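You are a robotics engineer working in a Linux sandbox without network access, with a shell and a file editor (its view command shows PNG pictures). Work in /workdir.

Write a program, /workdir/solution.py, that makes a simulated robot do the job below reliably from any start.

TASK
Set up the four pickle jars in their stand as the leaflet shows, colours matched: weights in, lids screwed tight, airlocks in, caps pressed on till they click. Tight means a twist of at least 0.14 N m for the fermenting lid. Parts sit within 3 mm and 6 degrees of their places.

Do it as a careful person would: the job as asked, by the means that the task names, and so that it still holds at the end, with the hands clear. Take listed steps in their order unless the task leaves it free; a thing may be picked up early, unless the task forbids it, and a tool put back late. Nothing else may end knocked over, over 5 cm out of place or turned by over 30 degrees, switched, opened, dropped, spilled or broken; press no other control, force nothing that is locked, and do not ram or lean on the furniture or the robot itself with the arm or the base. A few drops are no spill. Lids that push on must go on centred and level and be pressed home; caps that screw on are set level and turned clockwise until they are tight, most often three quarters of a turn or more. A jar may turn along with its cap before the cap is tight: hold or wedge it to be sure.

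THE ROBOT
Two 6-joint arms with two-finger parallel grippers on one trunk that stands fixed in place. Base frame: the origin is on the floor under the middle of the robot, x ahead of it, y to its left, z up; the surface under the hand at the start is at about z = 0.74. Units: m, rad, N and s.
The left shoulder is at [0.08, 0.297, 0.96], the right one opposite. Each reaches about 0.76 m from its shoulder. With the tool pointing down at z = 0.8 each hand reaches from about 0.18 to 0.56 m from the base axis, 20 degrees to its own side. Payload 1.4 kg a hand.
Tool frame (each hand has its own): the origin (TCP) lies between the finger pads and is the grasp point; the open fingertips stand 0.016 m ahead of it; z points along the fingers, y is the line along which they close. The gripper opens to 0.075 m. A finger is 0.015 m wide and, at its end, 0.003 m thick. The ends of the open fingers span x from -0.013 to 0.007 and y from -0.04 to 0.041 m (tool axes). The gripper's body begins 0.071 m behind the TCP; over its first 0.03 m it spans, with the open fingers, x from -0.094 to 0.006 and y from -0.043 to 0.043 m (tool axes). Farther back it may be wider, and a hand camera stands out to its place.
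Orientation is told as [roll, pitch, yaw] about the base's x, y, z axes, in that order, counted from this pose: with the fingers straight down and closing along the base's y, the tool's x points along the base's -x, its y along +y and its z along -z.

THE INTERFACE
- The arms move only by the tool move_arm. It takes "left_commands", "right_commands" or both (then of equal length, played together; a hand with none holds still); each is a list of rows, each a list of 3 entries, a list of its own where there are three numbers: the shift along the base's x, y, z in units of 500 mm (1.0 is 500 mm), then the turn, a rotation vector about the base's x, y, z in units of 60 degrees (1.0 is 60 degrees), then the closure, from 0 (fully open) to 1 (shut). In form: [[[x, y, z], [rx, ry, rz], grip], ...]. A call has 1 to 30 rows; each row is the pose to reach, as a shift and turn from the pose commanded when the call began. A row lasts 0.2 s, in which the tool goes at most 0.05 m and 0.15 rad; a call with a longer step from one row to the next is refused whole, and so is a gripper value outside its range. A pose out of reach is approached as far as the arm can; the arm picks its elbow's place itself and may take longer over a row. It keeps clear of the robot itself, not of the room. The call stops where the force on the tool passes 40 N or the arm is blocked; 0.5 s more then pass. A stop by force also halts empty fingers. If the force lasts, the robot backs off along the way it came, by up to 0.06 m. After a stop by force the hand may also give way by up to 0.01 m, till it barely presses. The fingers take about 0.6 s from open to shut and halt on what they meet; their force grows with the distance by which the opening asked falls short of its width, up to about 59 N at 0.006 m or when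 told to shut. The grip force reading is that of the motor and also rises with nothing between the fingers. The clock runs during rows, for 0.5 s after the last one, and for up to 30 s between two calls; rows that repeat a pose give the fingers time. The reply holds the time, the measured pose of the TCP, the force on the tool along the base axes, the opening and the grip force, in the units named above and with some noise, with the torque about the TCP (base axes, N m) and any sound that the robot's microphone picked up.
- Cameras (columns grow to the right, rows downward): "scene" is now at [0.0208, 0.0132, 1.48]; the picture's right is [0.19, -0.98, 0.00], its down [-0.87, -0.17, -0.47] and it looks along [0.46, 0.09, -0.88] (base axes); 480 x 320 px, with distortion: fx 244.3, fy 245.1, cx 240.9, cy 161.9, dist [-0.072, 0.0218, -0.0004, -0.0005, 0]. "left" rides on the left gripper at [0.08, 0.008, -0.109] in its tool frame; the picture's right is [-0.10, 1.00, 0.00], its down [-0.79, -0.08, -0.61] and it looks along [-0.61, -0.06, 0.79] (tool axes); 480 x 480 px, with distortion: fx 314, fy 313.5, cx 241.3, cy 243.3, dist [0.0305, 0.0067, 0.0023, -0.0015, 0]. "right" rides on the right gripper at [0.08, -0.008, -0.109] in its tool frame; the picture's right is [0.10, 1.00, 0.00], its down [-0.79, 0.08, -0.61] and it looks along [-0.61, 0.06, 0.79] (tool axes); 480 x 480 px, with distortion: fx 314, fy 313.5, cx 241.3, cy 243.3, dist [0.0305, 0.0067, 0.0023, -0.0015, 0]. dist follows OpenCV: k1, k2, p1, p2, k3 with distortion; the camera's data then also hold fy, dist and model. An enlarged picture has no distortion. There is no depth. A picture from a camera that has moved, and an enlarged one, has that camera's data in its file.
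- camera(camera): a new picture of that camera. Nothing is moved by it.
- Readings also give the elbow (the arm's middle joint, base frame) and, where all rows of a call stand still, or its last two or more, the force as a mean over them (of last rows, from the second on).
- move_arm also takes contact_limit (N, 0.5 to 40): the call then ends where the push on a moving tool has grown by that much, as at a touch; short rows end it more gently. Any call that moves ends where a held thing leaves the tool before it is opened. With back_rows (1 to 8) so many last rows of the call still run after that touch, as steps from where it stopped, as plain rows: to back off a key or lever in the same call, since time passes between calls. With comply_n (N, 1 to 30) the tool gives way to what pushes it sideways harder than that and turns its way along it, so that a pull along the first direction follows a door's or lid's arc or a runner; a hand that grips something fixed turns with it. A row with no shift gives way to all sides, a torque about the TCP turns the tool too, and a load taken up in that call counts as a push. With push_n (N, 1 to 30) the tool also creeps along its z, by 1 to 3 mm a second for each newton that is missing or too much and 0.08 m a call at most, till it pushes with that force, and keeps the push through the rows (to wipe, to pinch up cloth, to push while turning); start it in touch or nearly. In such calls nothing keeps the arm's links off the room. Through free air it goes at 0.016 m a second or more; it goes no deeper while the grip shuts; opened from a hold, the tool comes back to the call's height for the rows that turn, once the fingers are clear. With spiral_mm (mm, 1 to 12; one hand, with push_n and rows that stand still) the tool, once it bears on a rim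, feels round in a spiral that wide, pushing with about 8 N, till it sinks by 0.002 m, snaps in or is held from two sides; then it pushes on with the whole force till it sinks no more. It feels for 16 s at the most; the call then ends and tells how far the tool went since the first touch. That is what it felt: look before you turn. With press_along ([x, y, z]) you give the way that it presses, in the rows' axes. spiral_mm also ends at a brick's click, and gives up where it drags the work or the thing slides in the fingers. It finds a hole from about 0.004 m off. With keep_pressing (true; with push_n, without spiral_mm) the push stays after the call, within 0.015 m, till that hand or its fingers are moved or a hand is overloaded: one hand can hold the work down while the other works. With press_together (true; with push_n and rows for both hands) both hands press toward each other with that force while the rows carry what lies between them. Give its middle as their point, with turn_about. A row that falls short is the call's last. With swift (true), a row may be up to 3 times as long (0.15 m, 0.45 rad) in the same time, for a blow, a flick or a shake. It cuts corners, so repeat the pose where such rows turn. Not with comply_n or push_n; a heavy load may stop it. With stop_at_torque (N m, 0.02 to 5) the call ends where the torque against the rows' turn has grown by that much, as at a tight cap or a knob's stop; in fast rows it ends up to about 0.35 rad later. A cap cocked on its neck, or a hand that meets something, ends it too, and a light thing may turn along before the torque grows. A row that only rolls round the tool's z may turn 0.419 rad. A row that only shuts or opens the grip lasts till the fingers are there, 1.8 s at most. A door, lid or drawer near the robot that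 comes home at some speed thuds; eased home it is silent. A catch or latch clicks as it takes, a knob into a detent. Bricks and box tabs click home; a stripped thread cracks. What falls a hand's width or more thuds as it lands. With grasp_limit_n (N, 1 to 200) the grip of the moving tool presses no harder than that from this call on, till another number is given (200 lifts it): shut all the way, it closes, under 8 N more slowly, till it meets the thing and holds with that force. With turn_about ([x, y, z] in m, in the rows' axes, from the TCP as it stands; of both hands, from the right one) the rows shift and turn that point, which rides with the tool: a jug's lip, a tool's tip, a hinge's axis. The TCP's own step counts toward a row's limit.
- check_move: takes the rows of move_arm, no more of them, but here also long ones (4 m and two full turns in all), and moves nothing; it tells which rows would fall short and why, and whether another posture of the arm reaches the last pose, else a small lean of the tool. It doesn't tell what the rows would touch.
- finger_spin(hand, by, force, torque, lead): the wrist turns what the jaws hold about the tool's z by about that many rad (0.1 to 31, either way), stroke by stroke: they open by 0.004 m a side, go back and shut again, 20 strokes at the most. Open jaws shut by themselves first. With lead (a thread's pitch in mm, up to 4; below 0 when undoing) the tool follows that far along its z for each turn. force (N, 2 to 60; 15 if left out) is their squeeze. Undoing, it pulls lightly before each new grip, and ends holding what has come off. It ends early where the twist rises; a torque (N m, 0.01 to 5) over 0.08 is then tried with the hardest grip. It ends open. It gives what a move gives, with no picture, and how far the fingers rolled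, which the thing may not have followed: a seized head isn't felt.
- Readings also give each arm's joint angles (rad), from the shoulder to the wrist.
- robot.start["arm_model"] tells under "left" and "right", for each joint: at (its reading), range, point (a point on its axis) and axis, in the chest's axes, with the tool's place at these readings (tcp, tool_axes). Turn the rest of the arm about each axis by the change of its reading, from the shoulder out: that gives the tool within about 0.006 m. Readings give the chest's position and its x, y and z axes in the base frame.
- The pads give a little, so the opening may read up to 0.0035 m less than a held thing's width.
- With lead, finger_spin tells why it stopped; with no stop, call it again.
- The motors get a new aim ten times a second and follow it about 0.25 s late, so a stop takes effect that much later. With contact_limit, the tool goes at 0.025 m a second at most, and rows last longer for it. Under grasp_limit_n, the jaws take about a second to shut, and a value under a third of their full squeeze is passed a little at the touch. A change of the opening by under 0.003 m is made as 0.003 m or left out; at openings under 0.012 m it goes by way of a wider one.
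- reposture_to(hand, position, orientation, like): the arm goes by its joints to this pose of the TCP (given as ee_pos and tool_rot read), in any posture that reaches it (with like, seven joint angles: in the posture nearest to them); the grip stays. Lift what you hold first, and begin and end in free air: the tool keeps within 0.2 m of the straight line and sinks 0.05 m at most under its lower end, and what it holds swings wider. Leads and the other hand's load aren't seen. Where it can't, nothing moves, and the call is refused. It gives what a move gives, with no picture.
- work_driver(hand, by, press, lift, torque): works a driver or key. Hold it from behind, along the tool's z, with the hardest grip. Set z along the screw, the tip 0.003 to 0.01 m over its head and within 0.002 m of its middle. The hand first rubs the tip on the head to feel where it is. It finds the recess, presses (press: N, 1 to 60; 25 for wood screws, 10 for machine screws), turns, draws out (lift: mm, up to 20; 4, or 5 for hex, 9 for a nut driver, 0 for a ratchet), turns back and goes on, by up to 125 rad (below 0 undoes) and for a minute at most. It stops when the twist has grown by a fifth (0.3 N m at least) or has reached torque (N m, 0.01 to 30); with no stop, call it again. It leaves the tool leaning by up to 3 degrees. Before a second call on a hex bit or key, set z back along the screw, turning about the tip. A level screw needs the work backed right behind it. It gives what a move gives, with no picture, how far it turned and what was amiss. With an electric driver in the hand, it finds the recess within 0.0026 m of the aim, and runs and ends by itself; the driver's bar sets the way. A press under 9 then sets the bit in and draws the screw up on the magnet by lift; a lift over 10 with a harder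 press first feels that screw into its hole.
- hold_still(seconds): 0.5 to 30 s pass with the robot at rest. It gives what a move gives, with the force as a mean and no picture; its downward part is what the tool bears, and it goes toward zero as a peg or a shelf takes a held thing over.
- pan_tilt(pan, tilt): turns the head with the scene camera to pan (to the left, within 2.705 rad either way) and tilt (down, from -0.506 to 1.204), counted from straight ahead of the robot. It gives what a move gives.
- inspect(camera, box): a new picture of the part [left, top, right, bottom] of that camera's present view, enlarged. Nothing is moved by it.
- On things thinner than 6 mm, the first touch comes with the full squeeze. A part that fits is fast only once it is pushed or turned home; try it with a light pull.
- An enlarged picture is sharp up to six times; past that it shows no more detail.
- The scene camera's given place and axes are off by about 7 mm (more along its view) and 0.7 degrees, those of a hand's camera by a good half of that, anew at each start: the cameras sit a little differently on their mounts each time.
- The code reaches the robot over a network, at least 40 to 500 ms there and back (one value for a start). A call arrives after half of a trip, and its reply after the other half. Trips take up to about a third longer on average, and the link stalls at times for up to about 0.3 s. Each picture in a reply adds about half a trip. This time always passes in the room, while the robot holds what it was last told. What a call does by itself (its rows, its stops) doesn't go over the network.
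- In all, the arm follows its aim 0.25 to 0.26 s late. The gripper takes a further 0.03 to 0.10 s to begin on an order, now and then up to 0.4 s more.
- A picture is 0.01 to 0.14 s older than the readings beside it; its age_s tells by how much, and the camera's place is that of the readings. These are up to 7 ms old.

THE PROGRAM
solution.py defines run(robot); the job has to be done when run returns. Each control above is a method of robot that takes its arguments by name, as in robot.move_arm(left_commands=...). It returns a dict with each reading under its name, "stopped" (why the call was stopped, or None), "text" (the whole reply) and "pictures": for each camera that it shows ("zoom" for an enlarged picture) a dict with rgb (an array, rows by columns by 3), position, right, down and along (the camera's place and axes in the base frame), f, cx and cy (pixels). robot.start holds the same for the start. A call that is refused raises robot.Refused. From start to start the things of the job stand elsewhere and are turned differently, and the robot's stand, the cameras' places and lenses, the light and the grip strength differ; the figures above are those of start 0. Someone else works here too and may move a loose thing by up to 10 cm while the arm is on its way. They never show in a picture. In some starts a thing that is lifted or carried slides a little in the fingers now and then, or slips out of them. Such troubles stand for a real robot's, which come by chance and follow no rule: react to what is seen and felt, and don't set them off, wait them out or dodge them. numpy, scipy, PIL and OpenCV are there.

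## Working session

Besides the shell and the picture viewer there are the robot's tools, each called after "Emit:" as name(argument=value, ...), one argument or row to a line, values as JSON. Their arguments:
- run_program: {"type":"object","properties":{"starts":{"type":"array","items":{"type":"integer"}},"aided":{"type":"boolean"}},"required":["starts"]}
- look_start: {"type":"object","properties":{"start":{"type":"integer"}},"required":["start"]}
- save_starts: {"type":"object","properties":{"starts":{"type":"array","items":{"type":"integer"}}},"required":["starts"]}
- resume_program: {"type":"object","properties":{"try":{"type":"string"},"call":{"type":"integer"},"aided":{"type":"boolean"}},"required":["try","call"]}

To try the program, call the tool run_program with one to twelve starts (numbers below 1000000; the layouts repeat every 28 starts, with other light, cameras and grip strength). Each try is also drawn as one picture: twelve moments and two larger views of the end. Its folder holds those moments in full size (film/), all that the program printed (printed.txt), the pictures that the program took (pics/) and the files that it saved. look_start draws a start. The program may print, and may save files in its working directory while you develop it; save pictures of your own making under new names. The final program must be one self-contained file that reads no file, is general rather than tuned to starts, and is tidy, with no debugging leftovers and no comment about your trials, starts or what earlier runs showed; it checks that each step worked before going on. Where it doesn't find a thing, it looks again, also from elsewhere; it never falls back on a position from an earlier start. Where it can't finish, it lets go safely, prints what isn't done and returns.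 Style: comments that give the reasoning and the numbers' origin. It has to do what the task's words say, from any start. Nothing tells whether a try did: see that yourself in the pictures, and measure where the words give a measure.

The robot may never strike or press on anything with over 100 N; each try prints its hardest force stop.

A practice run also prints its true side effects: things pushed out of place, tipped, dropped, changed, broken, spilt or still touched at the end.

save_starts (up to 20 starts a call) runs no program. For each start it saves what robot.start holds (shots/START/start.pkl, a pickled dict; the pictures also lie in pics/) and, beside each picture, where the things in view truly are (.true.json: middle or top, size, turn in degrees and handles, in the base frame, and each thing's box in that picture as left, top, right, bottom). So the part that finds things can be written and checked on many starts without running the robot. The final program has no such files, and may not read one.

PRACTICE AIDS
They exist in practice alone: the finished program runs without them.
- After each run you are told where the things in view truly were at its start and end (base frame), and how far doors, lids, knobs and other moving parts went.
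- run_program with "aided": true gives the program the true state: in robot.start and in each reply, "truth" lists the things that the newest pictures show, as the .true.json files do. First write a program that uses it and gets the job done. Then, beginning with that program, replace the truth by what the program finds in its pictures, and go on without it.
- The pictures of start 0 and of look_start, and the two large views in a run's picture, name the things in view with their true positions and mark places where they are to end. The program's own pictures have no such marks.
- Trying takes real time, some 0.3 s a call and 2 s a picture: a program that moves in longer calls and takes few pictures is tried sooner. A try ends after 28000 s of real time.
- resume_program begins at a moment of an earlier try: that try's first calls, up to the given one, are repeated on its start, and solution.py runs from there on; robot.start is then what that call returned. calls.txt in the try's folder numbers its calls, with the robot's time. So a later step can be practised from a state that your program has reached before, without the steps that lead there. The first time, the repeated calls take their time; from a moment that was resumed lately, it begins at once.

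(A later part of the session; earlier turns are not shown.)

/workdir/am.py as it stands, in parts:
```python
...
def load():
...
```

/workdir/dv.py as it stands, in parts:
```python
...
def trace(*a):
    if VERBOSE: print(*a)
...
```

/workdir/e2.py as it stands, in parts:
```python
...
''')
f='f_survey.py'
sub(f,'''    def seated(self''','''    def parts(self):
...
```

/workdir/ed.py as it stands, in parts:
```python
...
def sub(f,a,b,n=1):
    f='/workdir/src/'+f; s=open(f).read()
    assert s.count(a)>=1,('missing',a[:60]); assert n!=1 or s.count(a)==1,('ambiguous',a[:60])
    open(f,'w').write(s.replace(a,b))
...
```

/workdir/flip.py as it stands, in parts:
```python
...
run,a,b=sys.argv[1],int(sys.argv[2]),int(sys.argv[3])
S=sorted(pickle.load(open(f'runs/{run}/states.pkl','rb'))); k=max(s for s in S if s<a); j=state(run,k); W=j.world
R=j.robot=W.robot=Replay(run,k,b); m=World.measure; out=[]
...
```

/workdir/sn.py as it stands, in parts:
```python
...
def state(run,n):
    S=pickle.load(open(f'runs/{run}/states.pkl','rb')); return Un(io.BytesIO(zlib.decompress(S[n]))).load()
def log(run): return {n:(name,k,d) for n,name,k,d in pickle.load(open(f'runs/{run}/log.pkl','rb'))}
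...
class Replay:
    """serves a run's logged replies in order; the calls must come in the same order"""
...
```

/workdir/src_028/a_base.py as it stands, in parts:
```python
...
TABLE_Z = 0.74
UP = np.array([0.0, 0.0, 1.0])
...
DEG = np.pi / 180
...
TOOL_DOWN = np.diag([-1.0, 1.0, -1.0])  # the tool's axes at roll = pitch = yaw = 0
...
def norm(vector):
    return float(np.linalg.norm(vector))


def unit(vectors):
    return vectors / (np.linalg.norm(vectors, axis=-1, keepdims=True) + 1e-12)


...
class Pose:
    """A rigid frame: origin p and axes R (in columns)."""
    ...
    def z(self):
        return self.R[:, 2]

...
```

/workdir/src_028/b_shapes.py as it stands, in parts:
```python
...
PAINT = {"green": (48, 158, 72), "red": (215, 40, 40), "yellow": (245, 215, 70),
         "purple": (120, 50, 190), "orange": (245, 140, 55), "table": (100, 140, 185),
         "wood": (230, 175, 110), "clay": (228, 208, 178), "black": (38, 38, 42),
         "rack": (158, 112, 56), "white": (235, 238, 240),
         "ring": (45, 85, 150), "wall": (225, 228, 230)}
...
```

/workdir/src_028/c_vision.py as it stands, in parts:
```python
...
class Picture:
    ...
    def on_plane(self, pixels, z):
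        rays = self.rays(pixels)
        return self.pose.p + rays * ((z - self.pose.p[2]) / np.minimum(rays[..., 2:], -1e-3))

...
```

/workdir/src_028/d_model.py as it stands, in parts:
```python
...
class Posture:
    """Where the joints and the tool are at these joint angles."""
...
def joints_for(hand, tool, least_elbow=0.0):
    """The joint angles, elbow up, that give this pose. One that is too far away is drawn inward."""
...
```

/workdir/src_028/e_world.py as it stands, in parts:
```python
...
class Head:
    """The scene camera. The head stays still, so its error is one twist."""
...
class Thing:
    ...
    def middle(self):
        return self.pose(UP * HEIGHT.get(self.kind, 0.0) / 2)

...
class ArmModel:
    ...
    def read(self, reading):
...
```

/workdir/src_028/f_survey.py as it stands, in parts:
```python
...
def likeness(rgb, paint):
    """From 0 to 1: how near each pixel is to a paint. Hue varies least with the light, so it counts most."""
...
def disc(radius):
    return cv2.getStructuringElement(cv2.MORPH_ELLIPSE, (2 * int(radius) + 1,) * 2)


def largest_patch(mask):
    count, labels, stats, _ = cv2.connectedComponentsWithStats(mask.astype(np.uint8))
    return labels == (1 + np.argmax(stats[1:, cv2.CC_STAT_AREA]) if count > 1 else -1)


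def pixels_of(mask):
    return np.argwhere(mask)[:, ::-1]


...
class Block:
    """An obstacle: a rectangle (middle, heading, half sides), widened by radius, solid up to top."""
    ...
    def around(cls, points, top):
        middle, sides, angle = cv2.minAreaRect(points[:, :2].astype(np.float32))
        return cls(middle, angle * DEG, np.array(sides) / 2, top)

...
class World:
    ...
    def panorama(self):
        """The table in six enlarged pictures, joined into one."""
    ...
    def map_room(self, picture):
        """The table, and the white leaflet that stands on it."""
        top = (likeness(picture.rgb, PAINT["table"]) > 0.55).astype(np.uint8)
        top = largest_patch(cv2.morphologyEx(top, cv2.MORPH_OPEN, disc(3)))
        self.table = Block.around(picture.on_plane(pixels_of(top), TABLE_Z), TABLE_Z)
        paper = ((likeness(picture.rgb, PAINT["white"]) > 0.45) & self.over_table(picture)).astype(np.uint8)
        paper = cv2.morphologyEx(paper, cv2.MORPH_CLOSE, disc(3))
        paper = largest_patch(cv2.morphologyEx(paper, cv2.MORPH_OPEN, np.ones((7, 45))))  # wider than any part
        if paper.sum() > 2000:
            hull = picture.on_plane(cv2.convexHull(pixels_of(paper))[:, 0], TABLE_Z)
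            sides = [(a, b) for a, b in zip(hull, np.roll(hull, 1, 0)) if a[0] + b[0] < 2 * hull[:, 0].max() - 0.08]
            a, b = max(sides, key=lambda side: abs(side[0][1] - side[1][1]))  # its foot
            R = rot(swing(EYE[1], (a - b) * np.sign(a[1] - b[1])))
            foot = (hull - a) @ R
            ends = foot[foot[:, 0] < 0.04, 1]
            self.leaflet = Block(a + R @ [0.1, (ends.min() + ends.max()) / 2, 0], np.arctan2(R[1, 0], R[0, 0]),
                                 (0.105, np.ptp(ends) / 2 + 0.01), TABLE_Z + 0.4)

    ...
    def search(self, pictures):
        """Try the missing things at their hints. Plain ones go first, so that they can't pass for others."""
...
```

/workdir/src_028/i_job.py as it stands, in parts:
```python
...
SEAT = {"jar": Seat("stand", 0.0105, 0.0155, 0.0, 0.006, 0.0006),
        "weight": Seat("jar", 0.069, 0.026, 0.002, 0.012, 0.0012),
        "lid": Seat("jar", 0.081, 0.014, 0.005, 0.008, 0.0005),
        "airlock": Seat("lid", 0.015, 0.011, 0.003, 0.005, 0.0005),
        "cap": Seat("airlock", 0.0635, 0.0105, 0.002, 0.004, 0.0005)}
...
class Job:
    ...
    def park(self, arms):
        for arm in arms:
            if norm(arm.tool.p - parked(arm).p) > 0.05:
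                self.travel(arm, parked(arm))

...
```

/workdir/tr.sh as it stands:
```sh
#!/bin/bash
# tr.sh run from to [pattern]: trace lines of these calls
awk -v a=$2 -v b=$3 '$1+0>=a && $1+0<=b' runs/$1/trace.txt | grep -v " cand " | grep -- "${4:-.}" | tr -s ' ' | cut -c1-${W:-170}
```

View /tmp/m.png

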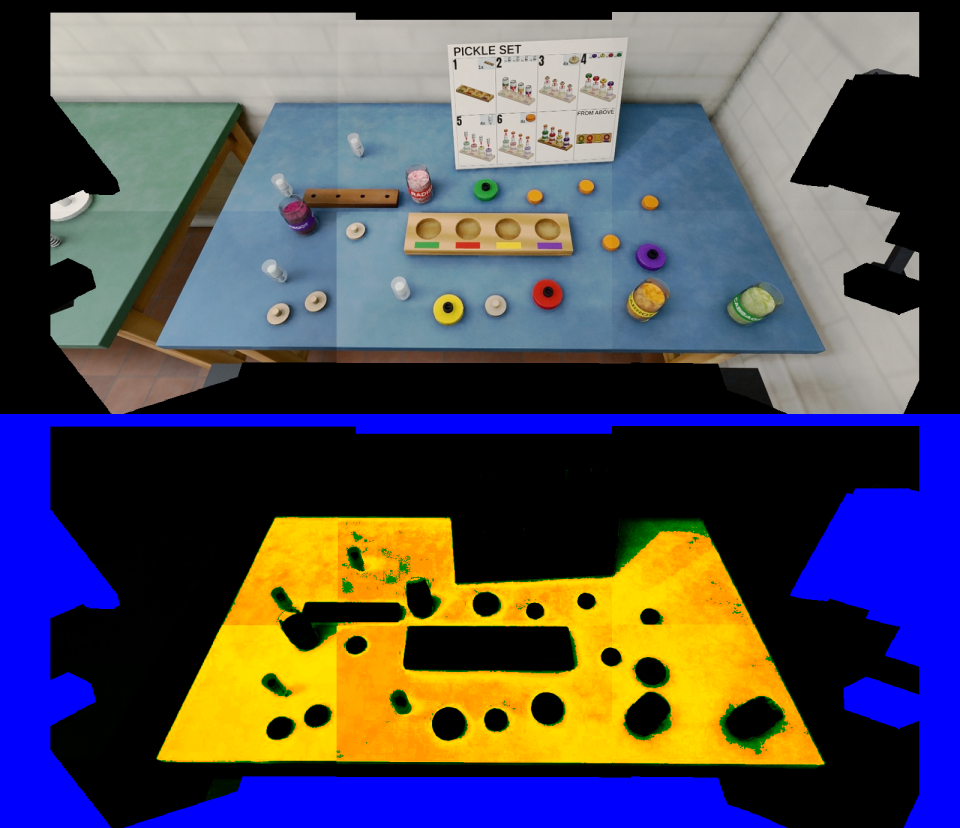

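```bash
cd /workdir && cat > /tmp/a.py <<'E'
from sn import *
run='028_start156'
R=Replay(run); j=Job(R); W=j.world
j.park(W.arms.values()); W.read(R.pan_tilt()); W.head=Head(W.belief,R.camera()['pictures']['scene'])
_p=W.prepare
def prep(d,c):
    p=_p(d,c); print(c.gain.round(2)); return p
W.prepare=prep
p=W.panorama()
like=likeness(p.rgb,PAINT['table'])
im=np.vstack([p.rgb,np.dstack([(like>0.55)*255,like*255,p.hidden*255]).astype(np.uint8)])
cv2.imwrite('/tmp/m.png',cv2.resize(im,None,fx=0.5,fy=0.5,interpolation=cv2.INTER_AREA)[...,::-1])
W.map_room(p); print(W.table.half*2)
E
python3 - < /tmp/a.py
```

```text
[1.34 1.39 1.48]
[1.03 1.1  1.16]
[1.56 1.6  1.68]
[1.39 1.46 1.55]
[2.03 2.03 2.12]
[1.87 1.91 1.99]
[0.9919 0.7206]
```

View /tmp/m.png

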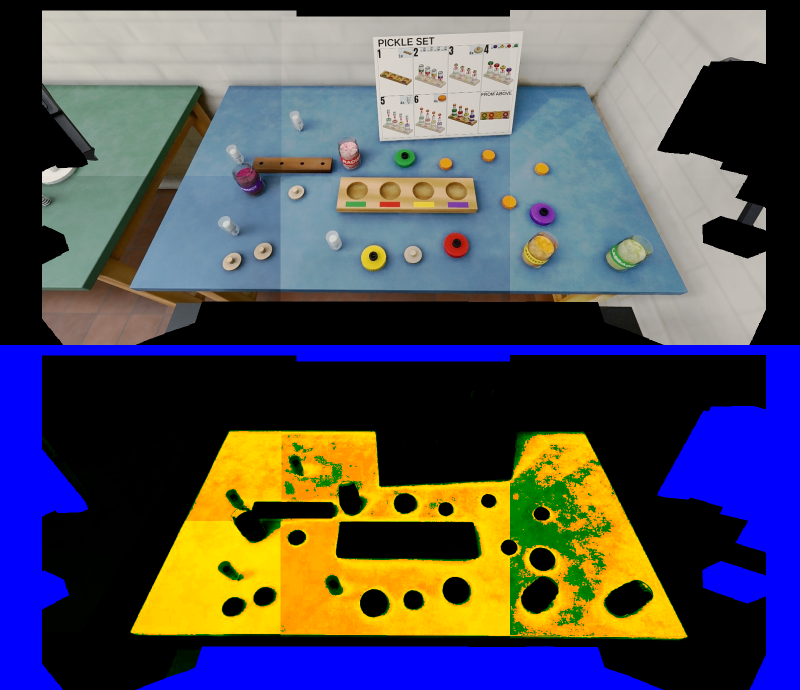

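```bash
cd /workdir && cat > tb.py <<'E'
from sn import *
import glob
def first(run):
    R=Replay(run); j=Job(R); W=j.world; L=R.L
    n=next(i for i in L if L[i][0]=='pan_tilt'); R.n=n-1
    W.read(R.pan_tilt()); W.head=Head(W.belief,R.camera()['pictures']['scene'])
    return j,W.panorama()
def one(r):
    j,p=first(r[5:]); like=likeness(p.rgb,PAINT['table']); out=[]
    for th in (0.65,0.55,0.45,0.35,0.25,0.15,0.08):
        top=largest_patch(cv2.morphologyEx((like>th).astype(np.uint8),cv2.MORPH_OPEN,disc(3)))
        b=Block.around(p.on_plane(pixels_of(top),TABLE_Z),TABLE_Z); out.append('%.2fx%.2f'%tuple(np.sort(b.half*2)))
    return r[5:]+' '+' '.join(out)
if __name__=='__main__':
    from multiprocessing import Pool
    for l in Pool(2).imap(one,sorted(glob.glob('runs/02[0168]_*'))): print(l)
E
python3 tb.py
```

```text
020_start0 0.75x1.33 0.75x1.33 0.75x1.33 0.75x1.33 0.76x1.33 0.78x1.34 0.84x1.34
020_start21 0.44x0.72 0.72x1.29 0.72x1.29 0.72x1.29 0.73x1.29 0.73x1.30 0.73x1.30
020_start23 0.72x1.29 0.72x1.30 0.73x1.30 0.73x1.30 0.73x1.30 0.74x1.30 0.74x1.31
020_start4 0.72x1.30 0.72x1.30 0.73x1.30 0.73x1.30 0.73x1.31 0.83x1.31 1.00x1.33
020_start8 0.73x1.30 0.73x1.30 0.73x1.31 0.73x1.31 0.74x1.31 0.75x1.31 0.76x1.31
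020_start9 0.72x1.31 0.72x1.31 0.74x1.31 0.74x1.31 0.74x1.32 0.74x1.32 0.74x1.32
021_start114 0.71x1.28 0.72x1.29 0.72x1.29 0.72x1.29 0.72x1.29 0.72x1.29 0.73x1.29
021_start116 0.71x1.28 0.71x1.29 0.72x1.29 0.72x1.29 0.72x1.29 0.72x1.29 0.73x1.29
021_start119 0.73x1.31 0.73x1.31 0.73x1.31 0.74x1.32 0.74x1.32 0.74x1.32 0.74x1.32
021_start120 0.71x1.29 0.71x1.29 0.71x1.29 0.71x1.29 0.71x1.29 0.72x1.29 0.72x1.29
021_start121 0.72x1.29 0.72x1.29 0.72x1.30 0.73x1.30 0.73x1.30 0.73x1.30 0.73x1.30
021_start123 0.48x0.70 0.70x1.28 0.70x1.28 0.70x1.28 0.70x1.28 0.70x1.28 0.70x1.28
021_start126 0.72x1.31 0.73x1.31 0.73x1.31 0.73x1.31 0.73x1.31 0.74x1.31 0.74x1.32
021_start127 0.74x1.32 0.74x1.32 0.74x1.32 0.74x1.32 0.74x1.32 0.75x1.33 0.76x1.33
021_start132 0.72x1.29 0.72x1.30 0.73x1.30 0.73x1.30 0.73x1.30 0.73x1.30 0.74x1.30
021_start134 0.71x1.28 0.71x1.28 0.72x1.29 0.72x1.29 0.72x1.29 0.72x1.29 0.73x1.29
021_start135 0.39x0.70 0.70x1.30 0.71x1.30 0.71x1.30 0.71x1.30 0.72x1.30 0.72x1.30
021_start139 0.73x1.30 0.73x1.30 0.73x1.30 0.73x1.30 0.73x1.30 0.74x1.30 0.74x1.30
026_start113 0.72x1.30 0.72x1.30 0.72x1.30 0.73x1.30 0.73x1.31 0.73x1.31 0.73x1.31
026_start114 0.72x1.28 0.72x1.29 0.72x1.29 0.72x1.29 0.72x1.29 0.73x1.29 0.73x1.29
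026_start115 0.55x0.92 0.71x1.28 0.71x1.28 0.72x1.28 0.72x1.28 0.72x1.28 0.72x1.28
026_start116 0.71x1.28 0.71x1.29 0.72x1.29 0.72x1.29 0.72x1.29 0.72x1.29 0.73x1.29
026_start117 0.74x1.32 0.74x1.32 0.74x1.33 0.74x1.33 0.75x1.33 0.76x1.33 1.01x1.33
026_start118 0.72x1.28 0.72x1.28 0.72x1.28 0.72x1.29 0.72x1.29 0.72x1.29 0.73x1.29
026_start119 0.73x1.31 0.73x1.31 0.73x1.31 0.74x1.32 0.74x1.32 0.74x1.32 0.74x1.32
026_start122 0.35x0.37 0.73x1.30 0.73x1.31 0.73x1.31 0.74x1.31 0.74x1.31 0.74x1.31
026_start123 0.42x0.70 0.70x1.28 0.70x1.28 0.70x1.28 0.70x1.28 0.70x1.28 0.70x1.28
026_start124 0.73x1.32 0.74x1.33 0.74x1.33 0.74x1.33 0.75x1.33 0.75x1.33 0.75x1.34
026_start135 0.39x0.70 0.70x1.30 0.71x1.30 0.71x1.30 0.71x1.30 0.71x1.30 0.72x1.30
026_start139 0.73x0.99 0.73x1.30 0.73x1.30 0.73x1.30 0.73x1.30 0.74x1.30 0.74x1.30
028_start140 0.72x1.30 0.73x1.30 0.73x1.30 0.73x1.30 0.73x1.31 0.74x1.31 0.75x1.31
028_start148 0.73x1.31 0.73x1.31 0.73x1.31 0.73x1.31 0.74x1.31 0.74x1.32 0.74x1.32
028_start149 0.74x1.32 0.74x1.32 0.75x1.33 0.75x1.33 0.75x1.33 0.76x1.33 0.77x1.34
028_start153 0.72x1.29 0.73x1.29 0.73x1.29 0.73x1.30 0.73x1.30 0.74x1.30 0.74x1.30
028_start154 0.69x1.28 0.70x1.28 0.70x1.28 0.70x1.28 0.71x1.28 0.75x1.30 1.39x1.76
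028_start155 0.71x1.29 0.72x1.29 0.72x1.29 0.72x1.29 0.72x1.29 0.73x1.29 0.75x1.29
028_start156 0.54x0.72 0.72x0.99 0.72x1.30 0.73x1.30 0.73x1.30 0.73x1.30 0.73x1.31
028_start157 0.74x1.33 0.74x1.33 0.74x1.34 0.74x1.34 0.74x1.34 0.75x1.34 0.75x1.34
028_start158 0.45x1.02 0.72x1.31 0.72x1.31 0.73x1.31 0.73x1.31 0.74x1.31 0.74x1.31
028_start159 0.72x1.29 0.72x1.30 0.72x1.30 0.72x1.30 0.72x1.30 0.73x1.30 0.73x1.30
028_start160 0.73x1.30 0.73x1.31 0.73x1.31 0.74x1.31 0.74x1.31 0.74x1.31 0.74x1.31
028_start161 0.74x1.32 0.74x1.32 0.75x1.32 0.75x1.32 0.75x1.33 0.76x1.33 0.76x1.33
```

```bash
cd /workdir && python3 - <<'E'
from ed import *
sub('f_survey.py','PAINT["table"]) > 0.55','PAINT["table"]) > 0.33')
E
cat > tb2.py <<'E'
from tb import *
import dv,inspect
src=open('src/f_survey.py').read()
import re,textwrap
m=re.search(r'    def map_room.*?\n\n    def ',src,re.S).group()[:-9]
def one(r):
    j,p=first(r[5:]); W=j.world; out=[]
    for th in (0.7,0.6,0.45,0.3,0.2):
        ns=dict(vars(dv)); exec(textwrap.dedent(m).replace('> 0.45','> %s'%th),ns); W.leaflet=None; ns['map_room'](W,p); l=W.leaflet
        out.append('-' if l is None else '%.2f/%.2f/%.0f'%(l.middle[0]-0.105,2*l.half[1],l.heading/DEG))
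    S=pickle.load(open(r+'/states.pkl','rb')); k=state(r[5:],min(S)).world.rack
    return r[5:8]+r[14:]+' '+' '.join(o if o!=out[2] or i==2 else '=' for i,o in enumerate(out))+' rack '+('-' if k is None else '%.2fx%.2f'%tuple(np.sort(k.half*2)))
if __name__=='__main__':
    from multiprocessing import Pool
    for l in Pool(2).imap(one,sorted(glob.glob('runs/02[168]_*'))): print(l)
E
python3 tb2.py
```

```text
021114 0.67/0.44/-0 = 0.67/0.45/-2 = 0.67/0.44/-2 rack 0.04x0.24
021116 0.81/0.40/8 = 0.73/0.44/-2 0.73/0.45/-1 0.73/0.45/-1 rack 0.04x0.30
021119 0.73/0.49/5 = 0.65/0.46/-0 = = rack 0.04x0.24
021120 0.80/0.48/6 0.80/0.39/8 0.71/0.44/1 0.71/0.44/0 0.71/0.45/0 rack 0.04x0.23
021121 0.75/0.43/15 = 0.67/0.45/10 = 0.67/0.46/10 rack 0.04x0.24
021123 0.78/0.47/-2 0.77/0.39/3 0.69/0.44/-9 = = rack 0.04x0.23
021126 0.82/0.43/5 0.81/0.44/6 0.72/0.45/-3 = = rack 0.04x0.24
021127 0.77/0.41/2 = 0.68/0.45/-7 = = rack 0.04x0.24
021132 0.85/0.40/13 0.84/0.40/14 0.75/0.47/5 0.75/0.48/5 0.75/0.48/5 rack 0.05x0.24
021134 0.78/0.40/15 0.70/0.44/8 0.69/0.44/8 = = rack 0.04x0.23
021135 0.79/0.49/7 0.78/0.40/10 0.70/0.45/2 = = rack 0.04x0.23
021139 0.84/0.49/10 = 0.74/0.45/5 = = rack 0.04x0.24
026113 0.84/0.42/9 0.83/0.49/9 0.74/0.46/3 = = rack 0.05x0.24
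026114 0.67/0.45/-2 0.67/0.45/-2 0.67/0.44/-2 = 0.67/0.44/0 rack 0.04x0.24
026115 0.73/0.48/5 0.65/0.44/-0 0.65/0.45/-0 0.65/0.44/-0 0.65/0.44/-1 rack 0.04x0.23
026116 0.73/0.44/-0 0.73/0.44/-0 0.73/0.45/-2 = = rack 0.04x0.30
026117 = = 0.68/0.46/-0 = = rack 0.04x0.24
026118 0.78/0.48/6 0.77/0.48/8 0.69/0.45/0 0.69/0.45/2 = rack 0.04x0.23
026119 0.73/0.40/8 = 0.65/0.46/-0 = = rack 0.04x0.24
026122 0.78/0.40/11 = 0.69/0.45/5 = 0.69/0.46/5 rack 0.04x0.24
026123 0.78/0.47/-1 0.77/0.39/2 0.69/0.44/-9 = = rack 0.04x0.23
026124 0.86/0.41/2 0.84/0.41/7 0.76/0.47/-7 0.76/0.46/-7 0.76/0.46/-7 rack 0.04x0.24
026135 0.79/0.48/6 0.78/0.40/10 0.70/0.45/2 = = rack 0.04x0.23
026139 0.84/0.40/12 0.83/0.42/13 0.74/0.46/5 = 0.74/0.45/5 rack 0.05x0.24
028140 = = 0.71/0.45/-5 0.71/0.46/-5 0.71/0.46/-5 rack 0.04x0.24
028148 0.82/0.41/9 0.73/0.46/1 0.73/0.46/-0 0.73/0.45/1 0.73/0.45/1 rack 0.04x0.24
028149 0.76/0.45/13 0.67/0.47/8 0.67/0.46/8 = = rack 0.04x0.24
028153 0.78/0.43/14 = 0.70/0.46/7 = = rack 0.04x0.23
028154 0.69/0.44/-1 0.69/0.44/-1 0.68/0.44/-1 = = rack 0.04x0.25
028155 0.75/0.48/-2 0.74/0.49/0 0.66/0.44/-7 0.66/0.45/-7 0.66/0.45/-7 rack 0.04x0.23
028156 0.79/0.50/8 0.78/0.49/10 0.69/0.45/4 0.69/0.46/4 = rack 0.04x0.24
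028157 0.78/0.50/6 0.77/0.41/8 0.68/0.47/1 0.68/0.46/1 = rack 0.04x0.24
028158 0.72/0.43/12 0.71/0.43/14 0.63/0.45/8 0.63/0.47/8 0.63/0.47/8 rack 0.04x0.23
028159 0.78/0.40/6 = 0.69/0.45/-1 = 0.69/0.45/-2 rack 0.04x0.25
028160 0.88/0.49/12 0.88/0.41/14 0.78/0.49/6 = 0.78/0.48/6 rack 0.05x0.24
028161 = = 0.72/0.45/-8 0.72/0.46/-8 = rack 0.04x0.24
```

```bash
cd /workdir && python3 - <<'E'
from ed import *
sub('f_survey.py','PAINT["white"]) > 0.45','PAINT["white"]) > 0.3')
E
cat > wb.py <<'E'
from sn import *
import glob,re
rows=[]
for r in sorted(p for a in sys.argv[1:] for p in glob.glob(f'runs/{a}*')):
    L=log(r[5:]); T=open(r+'/trace.txt').read().split('\n')
    for i,l in enumerate(T):
        if 'REP centred' in l:
            n=int(l.split()[0]); est=np.array(re.findall(r'-?\d+\.\d*',l.split('centred')[1]),float)
            plan=[x for x in T[:i] if ' PLAN ' in x][-1]; h='left' if ' left ' in plan else 'right'; tilt=int(plan.split(h)[1].split()[0])
            d=L[n][2]; P=Pose(d[h+'_ee_pos'],Rotation.from_euler('xyz',d[h+'_tool_rot']).as_matrix()@TOOL_DOWN)
            u=unit(np.r_[P.R[:2,1],0]); a=np.cross(u,UP)
            seq=[]
            for k in range(n-3,max(L)+1):
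                t=L[k][2].get('truth') or []
                js=[x for x in t if x['name'].endswith('jar') and x['centre'][2]>0.795 and norm(np.array(x['centre'][:2])-P.p[:2])<0.04]
                ws=[x for x in t if x['name'].endswith('weight') and abs(x['centre'][2]-0.832)<0.002 and norm(np.array(x['centre'][:2])-P.p[:2])<0.04]
                if js and ws and k>n: seq.append((np.array(ws[0]['centre'])-js[0]['centre'])*1e3)
            if seq: rows.append([h=='left',tilt,est@a,est@u,seq[0]@a,seq[0]@u,seq[-1]@a,seq[-1]@u])
R=np.array(rows); print(len(R))
for nm,m in (('all',R[:,0]>-1),('left',R[:,0]==1),('right',R[:,0]==0),('tilt<=20',R[:,1]<=20),('tilt>20',R[:,1]>20)):
    print(nm,m.sum(),'est',R[m,2:4].mean(0).round(2),R[m,2:4].std(0).round(2),'first',R[m,4:6].mean(0).round(2),R[m,4:6].std(0).round(2),'last',R[m,6:].mean(0).round(2),R[m,6:].std(0).round(2))
print(np.sort(np.hypot(R[:,6],R[:,7]))[-12:].round(1))
E
python3 wb.py 026 028
```

```text
95
all 95 est [-0.19  0.07] [0.59 0.34] first [-0.15 -0.72] [0.97 0.8 ] last [-0.81  0.03] [1.06 1.01]
left 76 est [-0.21  0.06] [0.61 0.37] first [-0.09 -0.72] [1.03 0.86] last [-0.83 -0.02] [1.11 1.05]
right 19 est [-0.11  0.12] [0.47 0.22] first [-0.43 -0.73] [0.63 0.45] last [-0.73  0.23] [0.83 0.79]
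tilt<=20 46 est [-0.35 -0.01] [0.5  0.25] first [-0.41 -0.78] [0.75 0.77] last [-0.91  0.24] [1.02 0.94]
tilt>20 49 est [-0.05  0.15] [0.63 0.39] first [ 0.09 -0.66] [1.08 0.81] last [-0.72 -0.16] [1.09 1.03]
[2.2 2.2 2.2 2.2 2.2 2.2 2.2 2.2 2.2 2.2 2.8 2.8]
```

```bash
cd /workdir && W=170 ./tr.sh 028_start159 940 1075 "REP\|PLAN\|MISHAP\|STOP\|TRUTH" | head -90 | cut -c1-150 | awk 'NR<=44'; echo; W=170 ./tr.sh 028_start160 455 467 "REP\|PLAN\|MISHAP\|STOP\|drive"; echo; W=170 ./tr.sh 028_start153 940 965 "REP\|PLAN\|MISHAP\|STOP"
```

```text
941 TRUTH 
945 REP click 10.0 [ 0.2 1.6 -2. ] [-2. 0.6 9.1] 
946 REP click 14.0 [-1.3 -0.3 -4. ] [ 0.2 0.1 14.3] snap
950 TRUTH 
950 REP seated cap [ 0. -0.2 0.8] 0.6
950 PLAN cap [ 0.6333 -0.0705 0.74 ] green right 45 True 4.02 True
956 TRUTH cap [-7.6 3.5 0.5] z 0.746 tilt 0/0.1
958 TRUTH cap [-7.5 3.5 0.4] z 0.746 tilt 0/0.1
961 TRUTH cap [-7.5 3.4 0.4] z 0.746 tilt 0/0.1
964 TRUTH cap [-6.3 1.8 1.5] z 0.775 tilt 0/1.0
967 TRUTH stand [-8.8 3.4 1.3] z 0.753 tilt 0/0.2; airlock [-6. 4.1 0.4] z 0.884 tilt 0/0.2; cap [-8.4 1.2 0.5] z 0.957 tilt 1/1.2
970 TRUTH stand [-8.8 3.4 1.3] z 0.753 tilt 0/0.2; airlock [-6. 4. 0.4] z 0.884 tilt 0/0.2; cap [-6.2 -0.4 0.3] z 0.936 tilt 2/0.6
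976 TRUTH cap [-8.2 -0.2 -0.3] z 0.932 tilt 1/1.9
977 REP down cap 45 [ 3.7 3.1 12.2]
977 REP sunk cap [ 3.7 3.1 12.2]
980 TRUTH stand [-8.8 3.4 1.3] z 0.753 tilt 0/0.2; airlock [-6. 4. 0.5] z 0.884 tilt 0/0.2; cap [-8.3 0.2 -0.1] z 0.93 tilt 4/2.3
980 REP seen cap [ 1.6 4.1 12.5] 2.3
984 TRUTH stand [-8.8 3.4 1.3] z 0.753 tilt 0/0.2; airlock [-6. 4. 0.5] z 0.884 tilt 0/0.2; cap [-9.1 -0.1 0.8] z 0.932 tilt 5/0.9
990 TRUTH cap [-8.3 -1.5 -0.3] z 0.931 tilt 6/0.8
991 REP down cap 45 [ 4.6 7.9 13.8]
991 REP sunk cap [ 4.6 7.9 13.8]
994 TRUTH stand [-8.8 3.4 1.3] z 0.753 tilt 0/0.2; airlock [-6. 3.9 0.5] z 0.884 tilt 0/0.2; cap [-9.9 -0.5 0.2] z 0.932 tilt 9/2.9
994 REP seen cap [ 5.4 6.9 14.8] 2.9
998 TRUTH stand [-8.8 3.4 1.3] z 0.753 tilt 0/0.2; airlock [-6. 3.9 0.5] z 0.884 tilt 0/0.3; cap [-10.2 -1.4 0.8] z 0.931 tilt 6/0.7
1003 TRUTH cap [-9.8 -1.4 -0.6] z 0.932 tilt 6/0.7
1004 REP down cap 45 [ 1.9 5.2 12.9]
1004 REP sunk cap [ 1.9 5.2 12.9]
1007 TRUTH stand [-8.8 3.4 1.3] z 0.753 tilt 0/0.2; airlock [-6. 3.9 0.5] z 0.884 tilt 1/0.3; cap [-10.8 -0.8 -0.2] z 0.931 tilt 8/4.6
1007 REP seen cap [ 2.8 3.7 13.3] 4.6
1011 TRUTH stand [-8.8 3.4 1.3] z 0.753 tilt 0/0.2; airlock [-6. 3.9 0.5] z 0.884 tilt 0/0.3; cap [-10.8 -1.5 0.6] z 0.933 tilt 3/3.1
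1017 TRUTH cap [-12. -0.7 0.6] z 0.933 tilt 3/3.3
1018 REP down cap 45 [ 4.6 4.9 12.3]
1018 REP sunk cap [ 4.6 4.9 12.3]
1021 TRUTH stand [-8.8 3.4 1.3] z 0.753 tilt 0/0.2; airlock [-6. 3.9 0.5] z 0.884 tilt 0/0.3; cap [-10.8 -1.4 0. ] z 0.93 tilt 8/4.5
1021 REP seen cap [ 5.7 4.1 12.6] 4.5
1025 TRUTH stand [-8.8 3.4 1.3] z 0.753 tilt 0/0.2; airlock [-6. 3.8 0.5] z 0.884 tilt 0/0.3; cap [-11.2 -1.9 0.7] z 0.935 tilt 3/0.3
1031 TRUTH cap [-12.5 -0.9 0.8] z 0.93 tilt 2/0.6
1032 REP down cap 45 [ 3.7 7.9 13.1]
1032 REP sunk cap [ 3.7 7.9 13.1]
1035 TRUTH stand [-8.8 3.4 1.3] z 0.753 tilt 0/0.2; airlock [-6. 3.8 0.5] z 0.884 tilt 0/0.2; cap [-11.2 -2.1 0.1] z 0.931 tilt 5/2.3
1035 REP seen cap [ 5. 6.2 13.6] 2.3
1039 TRUTH stand [-8.8 3.4 1.3] z 0.753 tilt 0/0.2; airlock [-6. 3.8 0.5] z 0.884 tilt 0/0.2; cap [-11.1 -2.8 1.2] z 0.932 tilt 2/0.5
1040 TRUTH cap [-11.8 -2.6 -0.1] z 0.933 tilt 2/0.5
1041 REP down cap 45 [ 6. 5. 12.1]

456 drive right 31 short [-5. -4. -1. 1. -5. -8.] xyz [-1. -0.4 1. ] F [ 0.1 0.3 -0.9] [-0.02 -0.05 0.04] w 0.0748 
458 drive left 42 short [ -1. 15. -17. 16. 1. -0.] xyz [-0.3 1.1 -4.4] F [ 0.2 0.9 -0.3] [-0.03 0.01 -0.01] w 0.0745 
461 drive left 1 short [ -1. 5. -12. 3. 2. -3.] xyz [ 1.3 -0.2 1.2] F [-2.9 3.7 -0.4] [-0.02 0.01 -0.01] w 0.0745 
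462 drive left 5 short [ 0. -4. 6. -8. 0. -1.] xyz [ 0.4 -0.4 0.8] F [0.1 0.1 0.5] [ 0.01 0.06 -0.05] w 0.0745 
465 drive left 5 short [ 1. -8. 12. -11. 5. 2.] xyz [ 0.4 -0.1 2. ] F [-2.8 2.9 5.6] [-0.09 -0.15 -0.03] w 0.0586 
466 STOP stopped in row 12 (left hand): the arm was blocked; the commanded pose is now the measured one 0.0586 [-0.7 0.3 0.7]
466 MISHAP the left arm was stopped: stopped in row 12 (left hand): the arm was blocked; the commanded pose is now the measured one

948 MISHAP the right arm finds no free way
958 PLAN cap [ 0.2995 -0.4114 1.1421] green right 50 True 0.87 True
```

```bash
cd /workdir && cat > /tmp/a.py <<'E'
from sn import *
import glob,re
for pre in ('019','020','021'):
    o=[]
    for r in sorted(glob.glob(f'runs/{pre}*')):
        L=log(r[5:]); m={}
        for k in L:
            t=L[k][2].get('truth') or []
            for j in [x for x in t if x['name'].endswith('jar') and x['centre'][2]>0.795]:
                for w in [x for x in t if x['name'].endswith('weight') and abs(x['centre'][2]-0.832)<0.0015]:
                    d=norm(np.array(w['centre'][:2])-j['centre'][:2])
                    if d<0.01: m.setdefault(j['name'],[]).append(d*1e3)
        o+=[np.mean(v[len(v)//2:]) for v in m.values()]
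    print(pre,np.sort(o)[-10:].round(1))
rows=[]
for r in sorted(glob.glob('runs/02[68]*')):
    L=log(r[5:]); T=open(r+'/trace.txt').read().split('\n')
    for i,l in enumerate(T):
        if 'REP seated weight [' in l:
            n=int(l.split()[0]); est=np.array(re.findall(r'-?\d+\.\d*',l.split('weight')[1])[:3],float)
            c=[x for x in T[:i] if 'REP centred' in x][-1]; e0=np.array(re.findall(r'-?\d+\.\d*',c.split('centred')[1]),float); n0=int(c.split()[0])
            plan=[x for x in T[:i] if ' PLAN ' in x][-1]; h='left' if ' left ' in plan else 'right'
            p=np.array(L[n0][2][h+'_ee_pos'][:2]); seq=[]; held=None
            for k in range(n0-8,n+60):
                t=L[k][2].get('truth') or []
                js=[x for x in t if x['name'].endswith('jar') and x['centre'][2]>0.795 and norm(np.array(x['centre'][:2])-p)<0.04]
                ws=[x for x in t if x['name'].endswith('weight') and abs(x['centre'][2]-0.832)<0.0015 and norm(np.array(x['centre'][:2])-p)<0.04]
                if js and ws and k>n0: seq.append((np.array(ws[0]['centre'])-js[0]['centre'])*1e3)
            if seq: rows.append(np.r_[e0[:2],est[:2],seq[0][:2]])
R=np.array(rows); print(len(R),R.mean(0).round(2),R.std(0).round(2)); print(np.corrcoef(R.T)[4:,:4].round(2))
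E
python3 - < /tmp/a.py; grep -n '"jar"\|"weight"' src/b_shapes.py | head
```

```text
019 [1.  1.2 1.3 1.3 1.4 1.6 1.7 2.  2.1 2.2]
020 [2.  2.1 2.2 2.2 2.2 2.2 2.2 2.2 2.2 2.2]
021 [2.1 2.1 2.2 2.2 2.2 2.2 2.2 2.2 2.3 2.4]
94 [-0.16  0.13  0.06 -0.61 -0.43 -0.65] [0.53 0.44 0.72 0.77 0.86 0.88]
[[ 0.32  0.05  0.85 -0.09]
 [-0.27  0.19 -0.09  0.83]]
17:HEIGHT = {"jar": 0.095, "weight": 0.023, "lid": 0.026, "airlock": 0.074, "cap": 0.013}
18:RADIUS = {"jar": 0.028, "weight": 0.0215, "lid": 0.030, "airlock": 0.015, "cap": 0.018}
35:    if kind == "jar":  # the glass hardly shows; the pickles and the band do
39:    if kind == "weight":
```

```bash
cd /workdir && sed -n 966,981p runs/028_start159/calls.txt | tr '\n' ';'; echo; W=150 ./tr.sh 028_start159 964 980 | grep -v TRUTH | grep " cap \|airlock\|drive\|settled"; SRC=src_028 python3 zv.py cap 028_start159:966,967,969,970,979,980 >/dev/null 2>&1; cat zv.py | head -30
```

```text
966 1492.0 s inspect;967 1492.1 s inspect;968 1493.6 s move_arm;969 1493.7 s inspect;970 1493.9 s inspect;971 1495.0 s move_arm;972 1495.9 s move_arm;973 1496.9 s move_arm;974 1497.9 s move_arm;975 1498.9 s move_arm;976 1499.9 s move_arm;977 1502.2 s move_arm;978 1503.2 s move_arm;979 1503.3 s inspect;980 1503.5 s inspect;981 1504.6 s move_arm;
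964 right cap 74 0.47 0.57 [-3.8 1.5 0.6 0.5 1.8 0. ]
965 drive right 27 short [-3. -3. 5. 0. -7. -4.] xyz [-0.2 -1.2 -0.4] F [ 0.1 -1.5 -0.8] [-0.02 0.04 -0.03] w 0.0347 
966 right airlock 366 1.0 0.76 [-0.4 1.1 -0.1 -0. 0.4 0.1]
966 right cap 70 0.45 0.67 [-5.9 -6.7 1.6 -1.6 1.4 0. ]
966 right cap 59 0.35 0.84 [-0.4 0.1 0.6 0.4 -0.7 -0. ]
967 scene airlock 272 0.91 0.62 [-1.5 -0.6 2.5 -0.3 0.2 -0. ]
967 scene cap 0 0.0 0.0 [0. 0. 0. 0. 0. 0.]
968 drive right 3 short [ 1. -5. 12. -12. -3. 0.] xyz [-1.1 0.4 -0.3] F [1.9 1.8 0.8] [-0.01 -0.02 0. ] w 0.0347 
969 right airlock 317 1.0 0.73 [ 1.4 -2.2 1.2 0.5 -0.1 -0.1]
969 right cap 69 0.45 0.72 [-5.5 -6.4 1.3 -0.5 0.6 -0. ]
969 right cap 83 0.52 0.76 [ 2. -1.5 0.3 0.2 -0.4 -0.1]
970 scene airlock 223 0.67 0.58 [-3.1 -1.1 4.9 -0.1 -0.1 -0. ]
970 scene cap 0 0.0 0.0 [0. 0. 0. 0. 0. 0.]
971 drive right 1 short [-1. -5. 1. 3. 0. -2.] xyz [-0.1 -1. 2. ] F [-1. -0.7 -0.2] [-0.01 0.01 0. ] w 0.0347 
972 drive right 1 short [ 2. -5. 9. -6. 2. -0.] xyz [-1.1 -0.3 -0.1] F [ 1.1 2.5 -0.8] [ 0. -0.06 -0.02] w 0.0347 
973 drive right 1 short [-2. -1. 0. -4. -1. -2.] xyz [ 1.2 -0.1 1.2] F [-0.6 -0.1 -0.9] [-0.01 -0.06 0. ] w 0.0347 
974 drive right 1 short [-1. -3. 8. -9. -5. -3.] xyz [ 0.2 -0.1 -0.3] F [ 1.7 1. -0.5] [0.01 0.06 0.02] w 0.0347 
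975 drive right 1 short [ 0. -2. -0. 2. 0. -3.] xyz [-0.1 -0.3 0.7] F [-0.2 -0.7 0.8] [0.03 0.01 0.02] w 0.0347 
976 drive right 1 short [-1. -0. -0. 0. -1. -3.] xyz [ 0.4 -0.4 0.1] F [ 0.4 -0.1 0.1] [0.01 0.03 0. ] w 0.0347 
976 settled [ 0.8 -0.1 -0.8 1.6 -0.9 -0.4]
977 drive right 8 short [ 1. 6. 14. 9. -2. -3.] xyz [ -3.7 -2.7 -11. ] F [1.7 1.5 2.2] [-0.04 0. 0.03] w 0.0347 
977 REP down cap 45 [ 3.7 3.1 12.2]
977 REP sunk cap [ 3.7 3.1 12.2]
978 drive right 1 short [-0. -0. -0. 1. 1. 2.] xyz [ 0.2 -0.3 0.2] F [-0.3 -0.2 0. ] [0.01 0.02 0.03] w 0.0347 
979 right airlock 307 1.0 0.69 [ 0.9 -1.9 0. 0.3 0.1 -0.1]
979 right cap 68 0.44 0.76 [-14.6 -17.2 2.6 -2.2 3.4 -0. ]
979 right cap 70 0.45 0.8 [ 0.5 -0.2 -0.2 0.3 -0.5 -0. ]
980 scene airlock 187 0.57 0.6 [-4. -1.4 6.1 -0.3 -0.2 -0. ]
980 scene cap 0 0.0 0.0 [0. 0. 0. 0. 0. 0.]
980 REP seen cap [ 1.6 4.1 12.5] 2.3
"""[SRC=..] zv.py RUN:n1,n2 ... : zoomed crop round the first measured thing with expected (magenta) edges -> /tmp/m.png"""
from sn import *
import contextlib
def replay(run,ns,kind):
    S=sorted(pickle.load(open(f'runs/{run}/states.pkl','rb'))); k=max(s for s in S if s<min(ns)); j=state(run,k); W=j.world
    R=j.robot=W.robot=Replay(run,k,max(ns)); out={}; m=World.measure
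    def measure(self,pic,cam,t):
        if R.n in ns and R.n not in out and t.kind==kind:
            pic.pose=cam.view()[0]; c=pic.project(t.middle); h=int(1.5*max(RADIUS[kind],HEIGHT[kind]/2)*pic.f/norm(t.middle-pic.pose.p)); s=160/h
            im=cv2.warpAffine(pic.rgb,np.c_[s*np.eye(2),160-s*c],(320,320),flags=cv2.INTER_CUBIC)
            e=Edges(pic,t.kind,t.colour,t.pose,self.scene(t))
            for p in e.pixels if len(e) else []: cv2.circle(im,tuple(np.round((p-c)*s+160).astype(int)),1,(255,0,255),-1)
            out[R.n]=cv2.putText(im,f'{run[9:]}:{R.n}',(4,14),0,0.5,(0,255,0))
        return m(self,pic,cam,t)
    World.measure=measure
    try:
        for kd in SEAT:
            if j.open_places(kd): j.stage(kd)
    except End: pass
    except AssertionError as e: print('diverged',e,file=sys.stderr)
    World.measure=m
    return list(out.values())
ims=[]
for arg in sys.argv[2:]:
    run,ns=arg.split(':')
    with contextlib.redirect_stdout(io.StringIO()): ims+=replay(run,list(map(int,ns.split(','))),sys.argv[1])
ims+=[ims[0]*0]*(-len(ims)%4 if len(ims)>4 else 0)
cv2.imwrite('/tmp/m.png',np.vstack([np.hstack(ims[i:i+4]) for i in range(0,len(ims),4)])[...,::-1])
```

View /tmp/m.png

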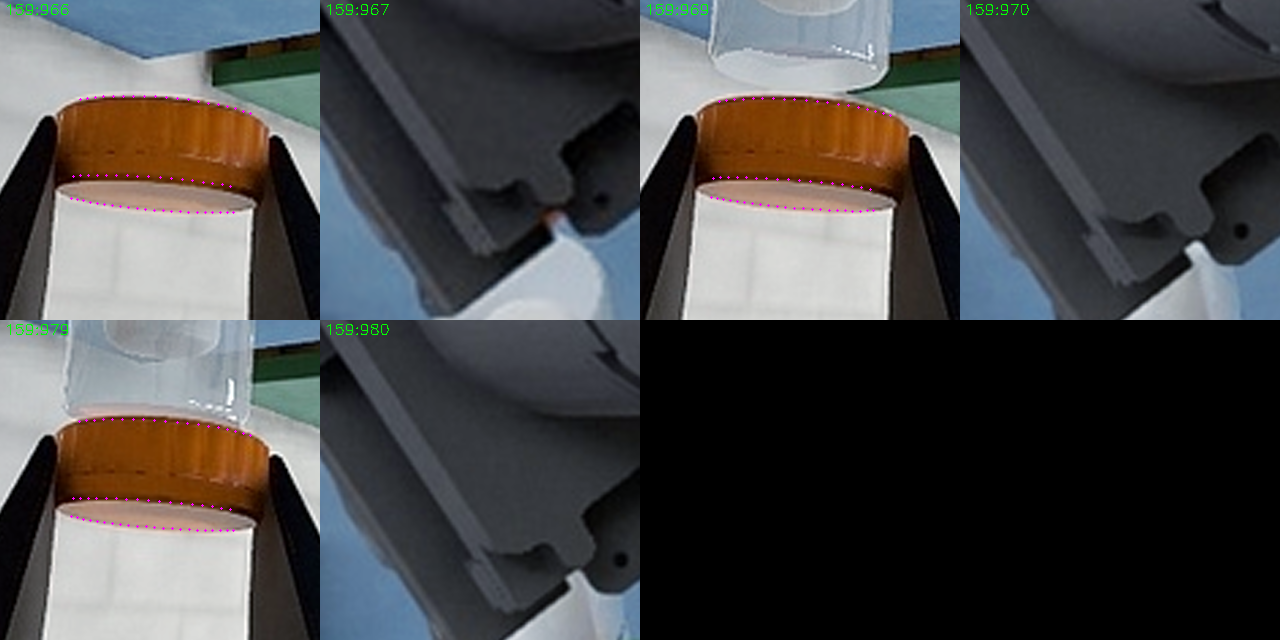

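```bash
cd /workdir && cat > hb.py <<'E'
from sn import *
import glob,re
rows={}
for r in sorted(p for a in sys.argv[1:] for p in glob.glob(f'runs/{a}*')):
    L=log(r[5:]); T=open(r+'/trace.txt').read().split('\n'); fresh=False
    for i,l in enumerate(T):
        if ' PLAN ' in l: plan=l; fresh=True
        if 'REP down' in l and fresh:
            fresh=False; n=int(l.split()[0]); h='left' if ' left ' in plan else 'right'; tilt=int(plan.split(h)[1].split()[0])
            kind=next(k for k in SEAT if k in l); 
            tr=[x for x in T[max(0,i-90):i] if 'TRUTH' in x and ';' in x]
            if not tr: continue
            E={p.split('[')[0].split()[-1]:np.array(p.split('[')[1].split(']')[0].split(),float) for p in tr[-1].split('TRUTH')[1].split(';')}
            if kind not in E or SEAT[kind].on not in E: continue
            d=L[n][2]; P=Rotation.from_euler('xyz',d[h+'_tool_rot']).as_matrix()@TOOL_DOWN
            u=unit(np.r_[P[:2,1],0]); a=np.cross(u,UP); e=E[kind]-E[SEAT[kind].on]
            rows.setdefault(kind,[]).append([tilt,e@a,e@u,e[2],h=='left'])
for k,R in rows.items():
    R=np.array(R)
    for nm,m in (('<=20',R[:,0]<=20),('25-35',(R[:,0]>20)&(R[:,0]<40)),('>=40',R[:,0]>=40)):
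        if m.sum()>2: print(k,nm,m.sum(),'mean',R[m,1:4].mean(0).round(2),'std',R[m,1:4].std(0).round(2),'max',abs(R[m,1:3]).max(0).round(1))
E
python3 hb.py 026 028
```

```text
jar <=20 34 mean [ 1.46  0.04 -0.46] std [1.63 1.31 0.69] max [6.9 3.7]
jar 25-35 27 mean [ 0.96  0.41 -0.66] std [0.71 1.46 0.53] max [2.3 3.2]
jar >=40 34 mean [ 1.34 -0.09 -1.27] std [1.37 1.37 0.91] max [5. 4.]
weight <=20 46 mean [-0.04  0.21 -1.06] std [0.41 0.44 0.88] max [1.2 1.1]
weight 25-35 37 mean [-0.02 -0.01 -0.65] std [0.58 0.46 0.74] max [1.1 0.9]
weight >=40 12 mean [-0.73  0.42 -0.07] std [1.8  0.37 0.45] max [5.2 0.9]
lid <=20 18 mean [ 0.26 -0.1  -1.42] std [0.47 0.41 0.33] max [1.  0.7]
lid 25-35 22 mean [ 0.13  0.18 -1.54] std [0.55 0.53 0.42] max [1.2 1.2]
lid >=40 7 mean [ 0.21  0.26 -1.31] std [1.01 0.5  0.49] max [1.8 1.1]
airlock <=20 24 mean [ 0.04 -0.02  0.65] std [0.5  0.34 0.45] max [1.  0.8]
airlock 25-35 18 mean [0.19 0.21 0.52] std [0.45 0.54 0.41] max [1.  1.1]
airlock >=40 5 mean [-0.41 -0.09  0.74] std [0.4  0.51 0.25] max [0.8 0.9]
cap <=20 8 mean [ 0.28 -0.08 -0.13] std [1.36 0.57 1.74] max [3.5 1.2]
cap 25-35 7 mean [-0.37  0.02 -0.77] std [0.3  0.52 0.29] max [0.8 0.8]
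cap >=40 8 mean [-1.12 -0.19 -0.54] std [1.2  1.07 0.5 ] max [3.3 2.9]
```

```bash
cd /workdir && cat > /tmp/a.py <<'E'
from sn import *
r='runs/028_start160'
L=log(r[5:]); R=pickle.load(open(r+'/records.pkl','rb'))
for x in R:
    if x[1]=='from' and x[0] in (464,465):
        n,_,h,q,path,cmd,load,push,free=x
        d=L[n+1][2]
        T=Pose(d[h+'_ee_pos'],Rotation.from_euler('xyz',d[h+'_tool_rot']).as_matrix()@TOOL_DOWN)
        C=[Posture(h,c).tool for c in cmd]
        print(n+1,'q',q,'\n path end',path[-1],'\n cmd end',cmd[-1],'\n got',joints_for(h,T),len(cmd),np.round(push,1),norm(C[-1].p-T.p),np.arccos(-T.z[2])/DEG)
print(L[466][2]['text'][:900])
E
python3 - < /tmp/a.py;  W=170 ./tr.sh 028_start160 425 520 "REP\|PLAN\|MISHAP"; W=170 ./tr.sh 028_start153 925 990 "PLAN\|MISHAP\|REP"
```

```text
465 q [0.7299 1.1207 0.794  0.5592 2.1953 0.657 ] 
 path end [0.7299 1.1207 0.794  0.5592 2.1953 0.657 ] 
 cmd end [0.7299 1.1652 0.821  0.6273 2.1583 0.6567] 
 got [0.729  1.1285 0.7822 0.5706 2.1899 0.6552] 5 [3. 6. 6. 6. 6.] 0.04942635771830185 49.96808147543465
466 q [0.729  1.1285 0.7822 0.5706 2.1899 0.6552] 
 path end [ 0.5891  0.9138  1.2486  0.1     1.5173 -0.0205] 
 cmd end [ 0.5867  0.9872  1.2925  0.2669  1.5195 -0.0252] 
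 got [ 0.592   0.9119  1.254   0.0861  1.5276 -0.0164] 11 [ 9. 10. 10. 10. 10. 10. 10. 10. 10. 10.] 0.10078181869602425 51.00551718137172
clock: 735.4
left_ee_pos: [0.5743, -0.0536, 0.8485]
left_tool_rot: [-0.023, -0.89, -0.618]
left_ft_force: [-0.7, 0.3, 0.7]
left_ft_torque: [-0.05, 0.02, 0.0]
left_width: 0.0586
left_gripper_force: 29.7
left_joint angles: [0.592, 0.911, 0.0, 1.257, 0.084, 1.527, -0.016]
left_elbow: [0.2499, 0.1719, 1.122]
right_ee_pos: [0.2881, -0.4083, 1.1462]
right_tool_rot: [-0.023, -0.723, -0.393]
right_ft_force: [-0.2, -0.1, 0.5]
right_ft_torque: [-0.02, 0.0, 0.01]
right_width: 0.0748
right_gripper_force: 0.1
right_joint angles: [-0.445, -0.374, 0.0, 1.548, 1.243, 1.559, -0.038]
right_elbow: [-0.0089, -0.267, 1.2061]
left joints allow a turn about the tool's z of: [2.094, -2.094]
chest position: [0.0, -0.0001, 0.96]
chest axes: [[1.0, 0.0, 0.0], [0.0, 1.0, 0.0], [0.0, 0.0, 1.0]]
head pan, tilt: [-0.002, 0.949]
stops so far: 1
stopped in row 12 (left hand): the arm was blocked; the commanded pose is n
427 REP seated purple lid [0.1 0. 0.8] 0.4
427 PLAN yellow lid [ 0.3948 -0.1952 0.7406] yellow right 35 True 1.26 True
447 REP down yellow lid 35 [ 1.2 -0.7 8.3]
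449 REP sunk yellow lid [-0.1 -0.6 4.9]
454 REP seated yellow lid [0.2 0.1 5.3] 0.4
454 PLAN screw left 50 18
466 MISHAP the left arm was stopped: stopped in row 12 (left hand): the arm was blocked; the commanded pose is now the measured one
479 PLAN screw right 35 15
498 REP turn 45 10.0 0.05 [-5.8 0.9 0.5]
499 REP turn 70 10.0 0.06 [-4.9 2.5 0.3]
507 REP turn 115 10.0 0.06 [-3.8 0.7 1.7]
508 REP turn 140 10.0 0.05 [-3.8 2.1 1.7]
516 REP turn 185 10.0 0.03 [-2.7 1.2 0.9]
517 REP turn 210 10.0 0.07 [-3.1 2.7 0.8]
931 REP seated cap None 0.1
931 PLAN cap [ 0.5829 -0.1554 0.74 ] green right 50 True 5.84 True
948 MISHAP the right arm finds no free way
958 PLAN cap [ 0.2995 -0.4114 1.1421] green right 50 True 0.87 True
972 REP down cap 50 [-0.7 -1.3 0.8]
973 REP sunk cap [-1.2 -2.3 -0.6]
976 REP seen cap [-1.2 -1. 1.3] 0.1
981 REP seated cap [ 0.2 -0. 2.2] 0.1
981 PLAN click left 25
```

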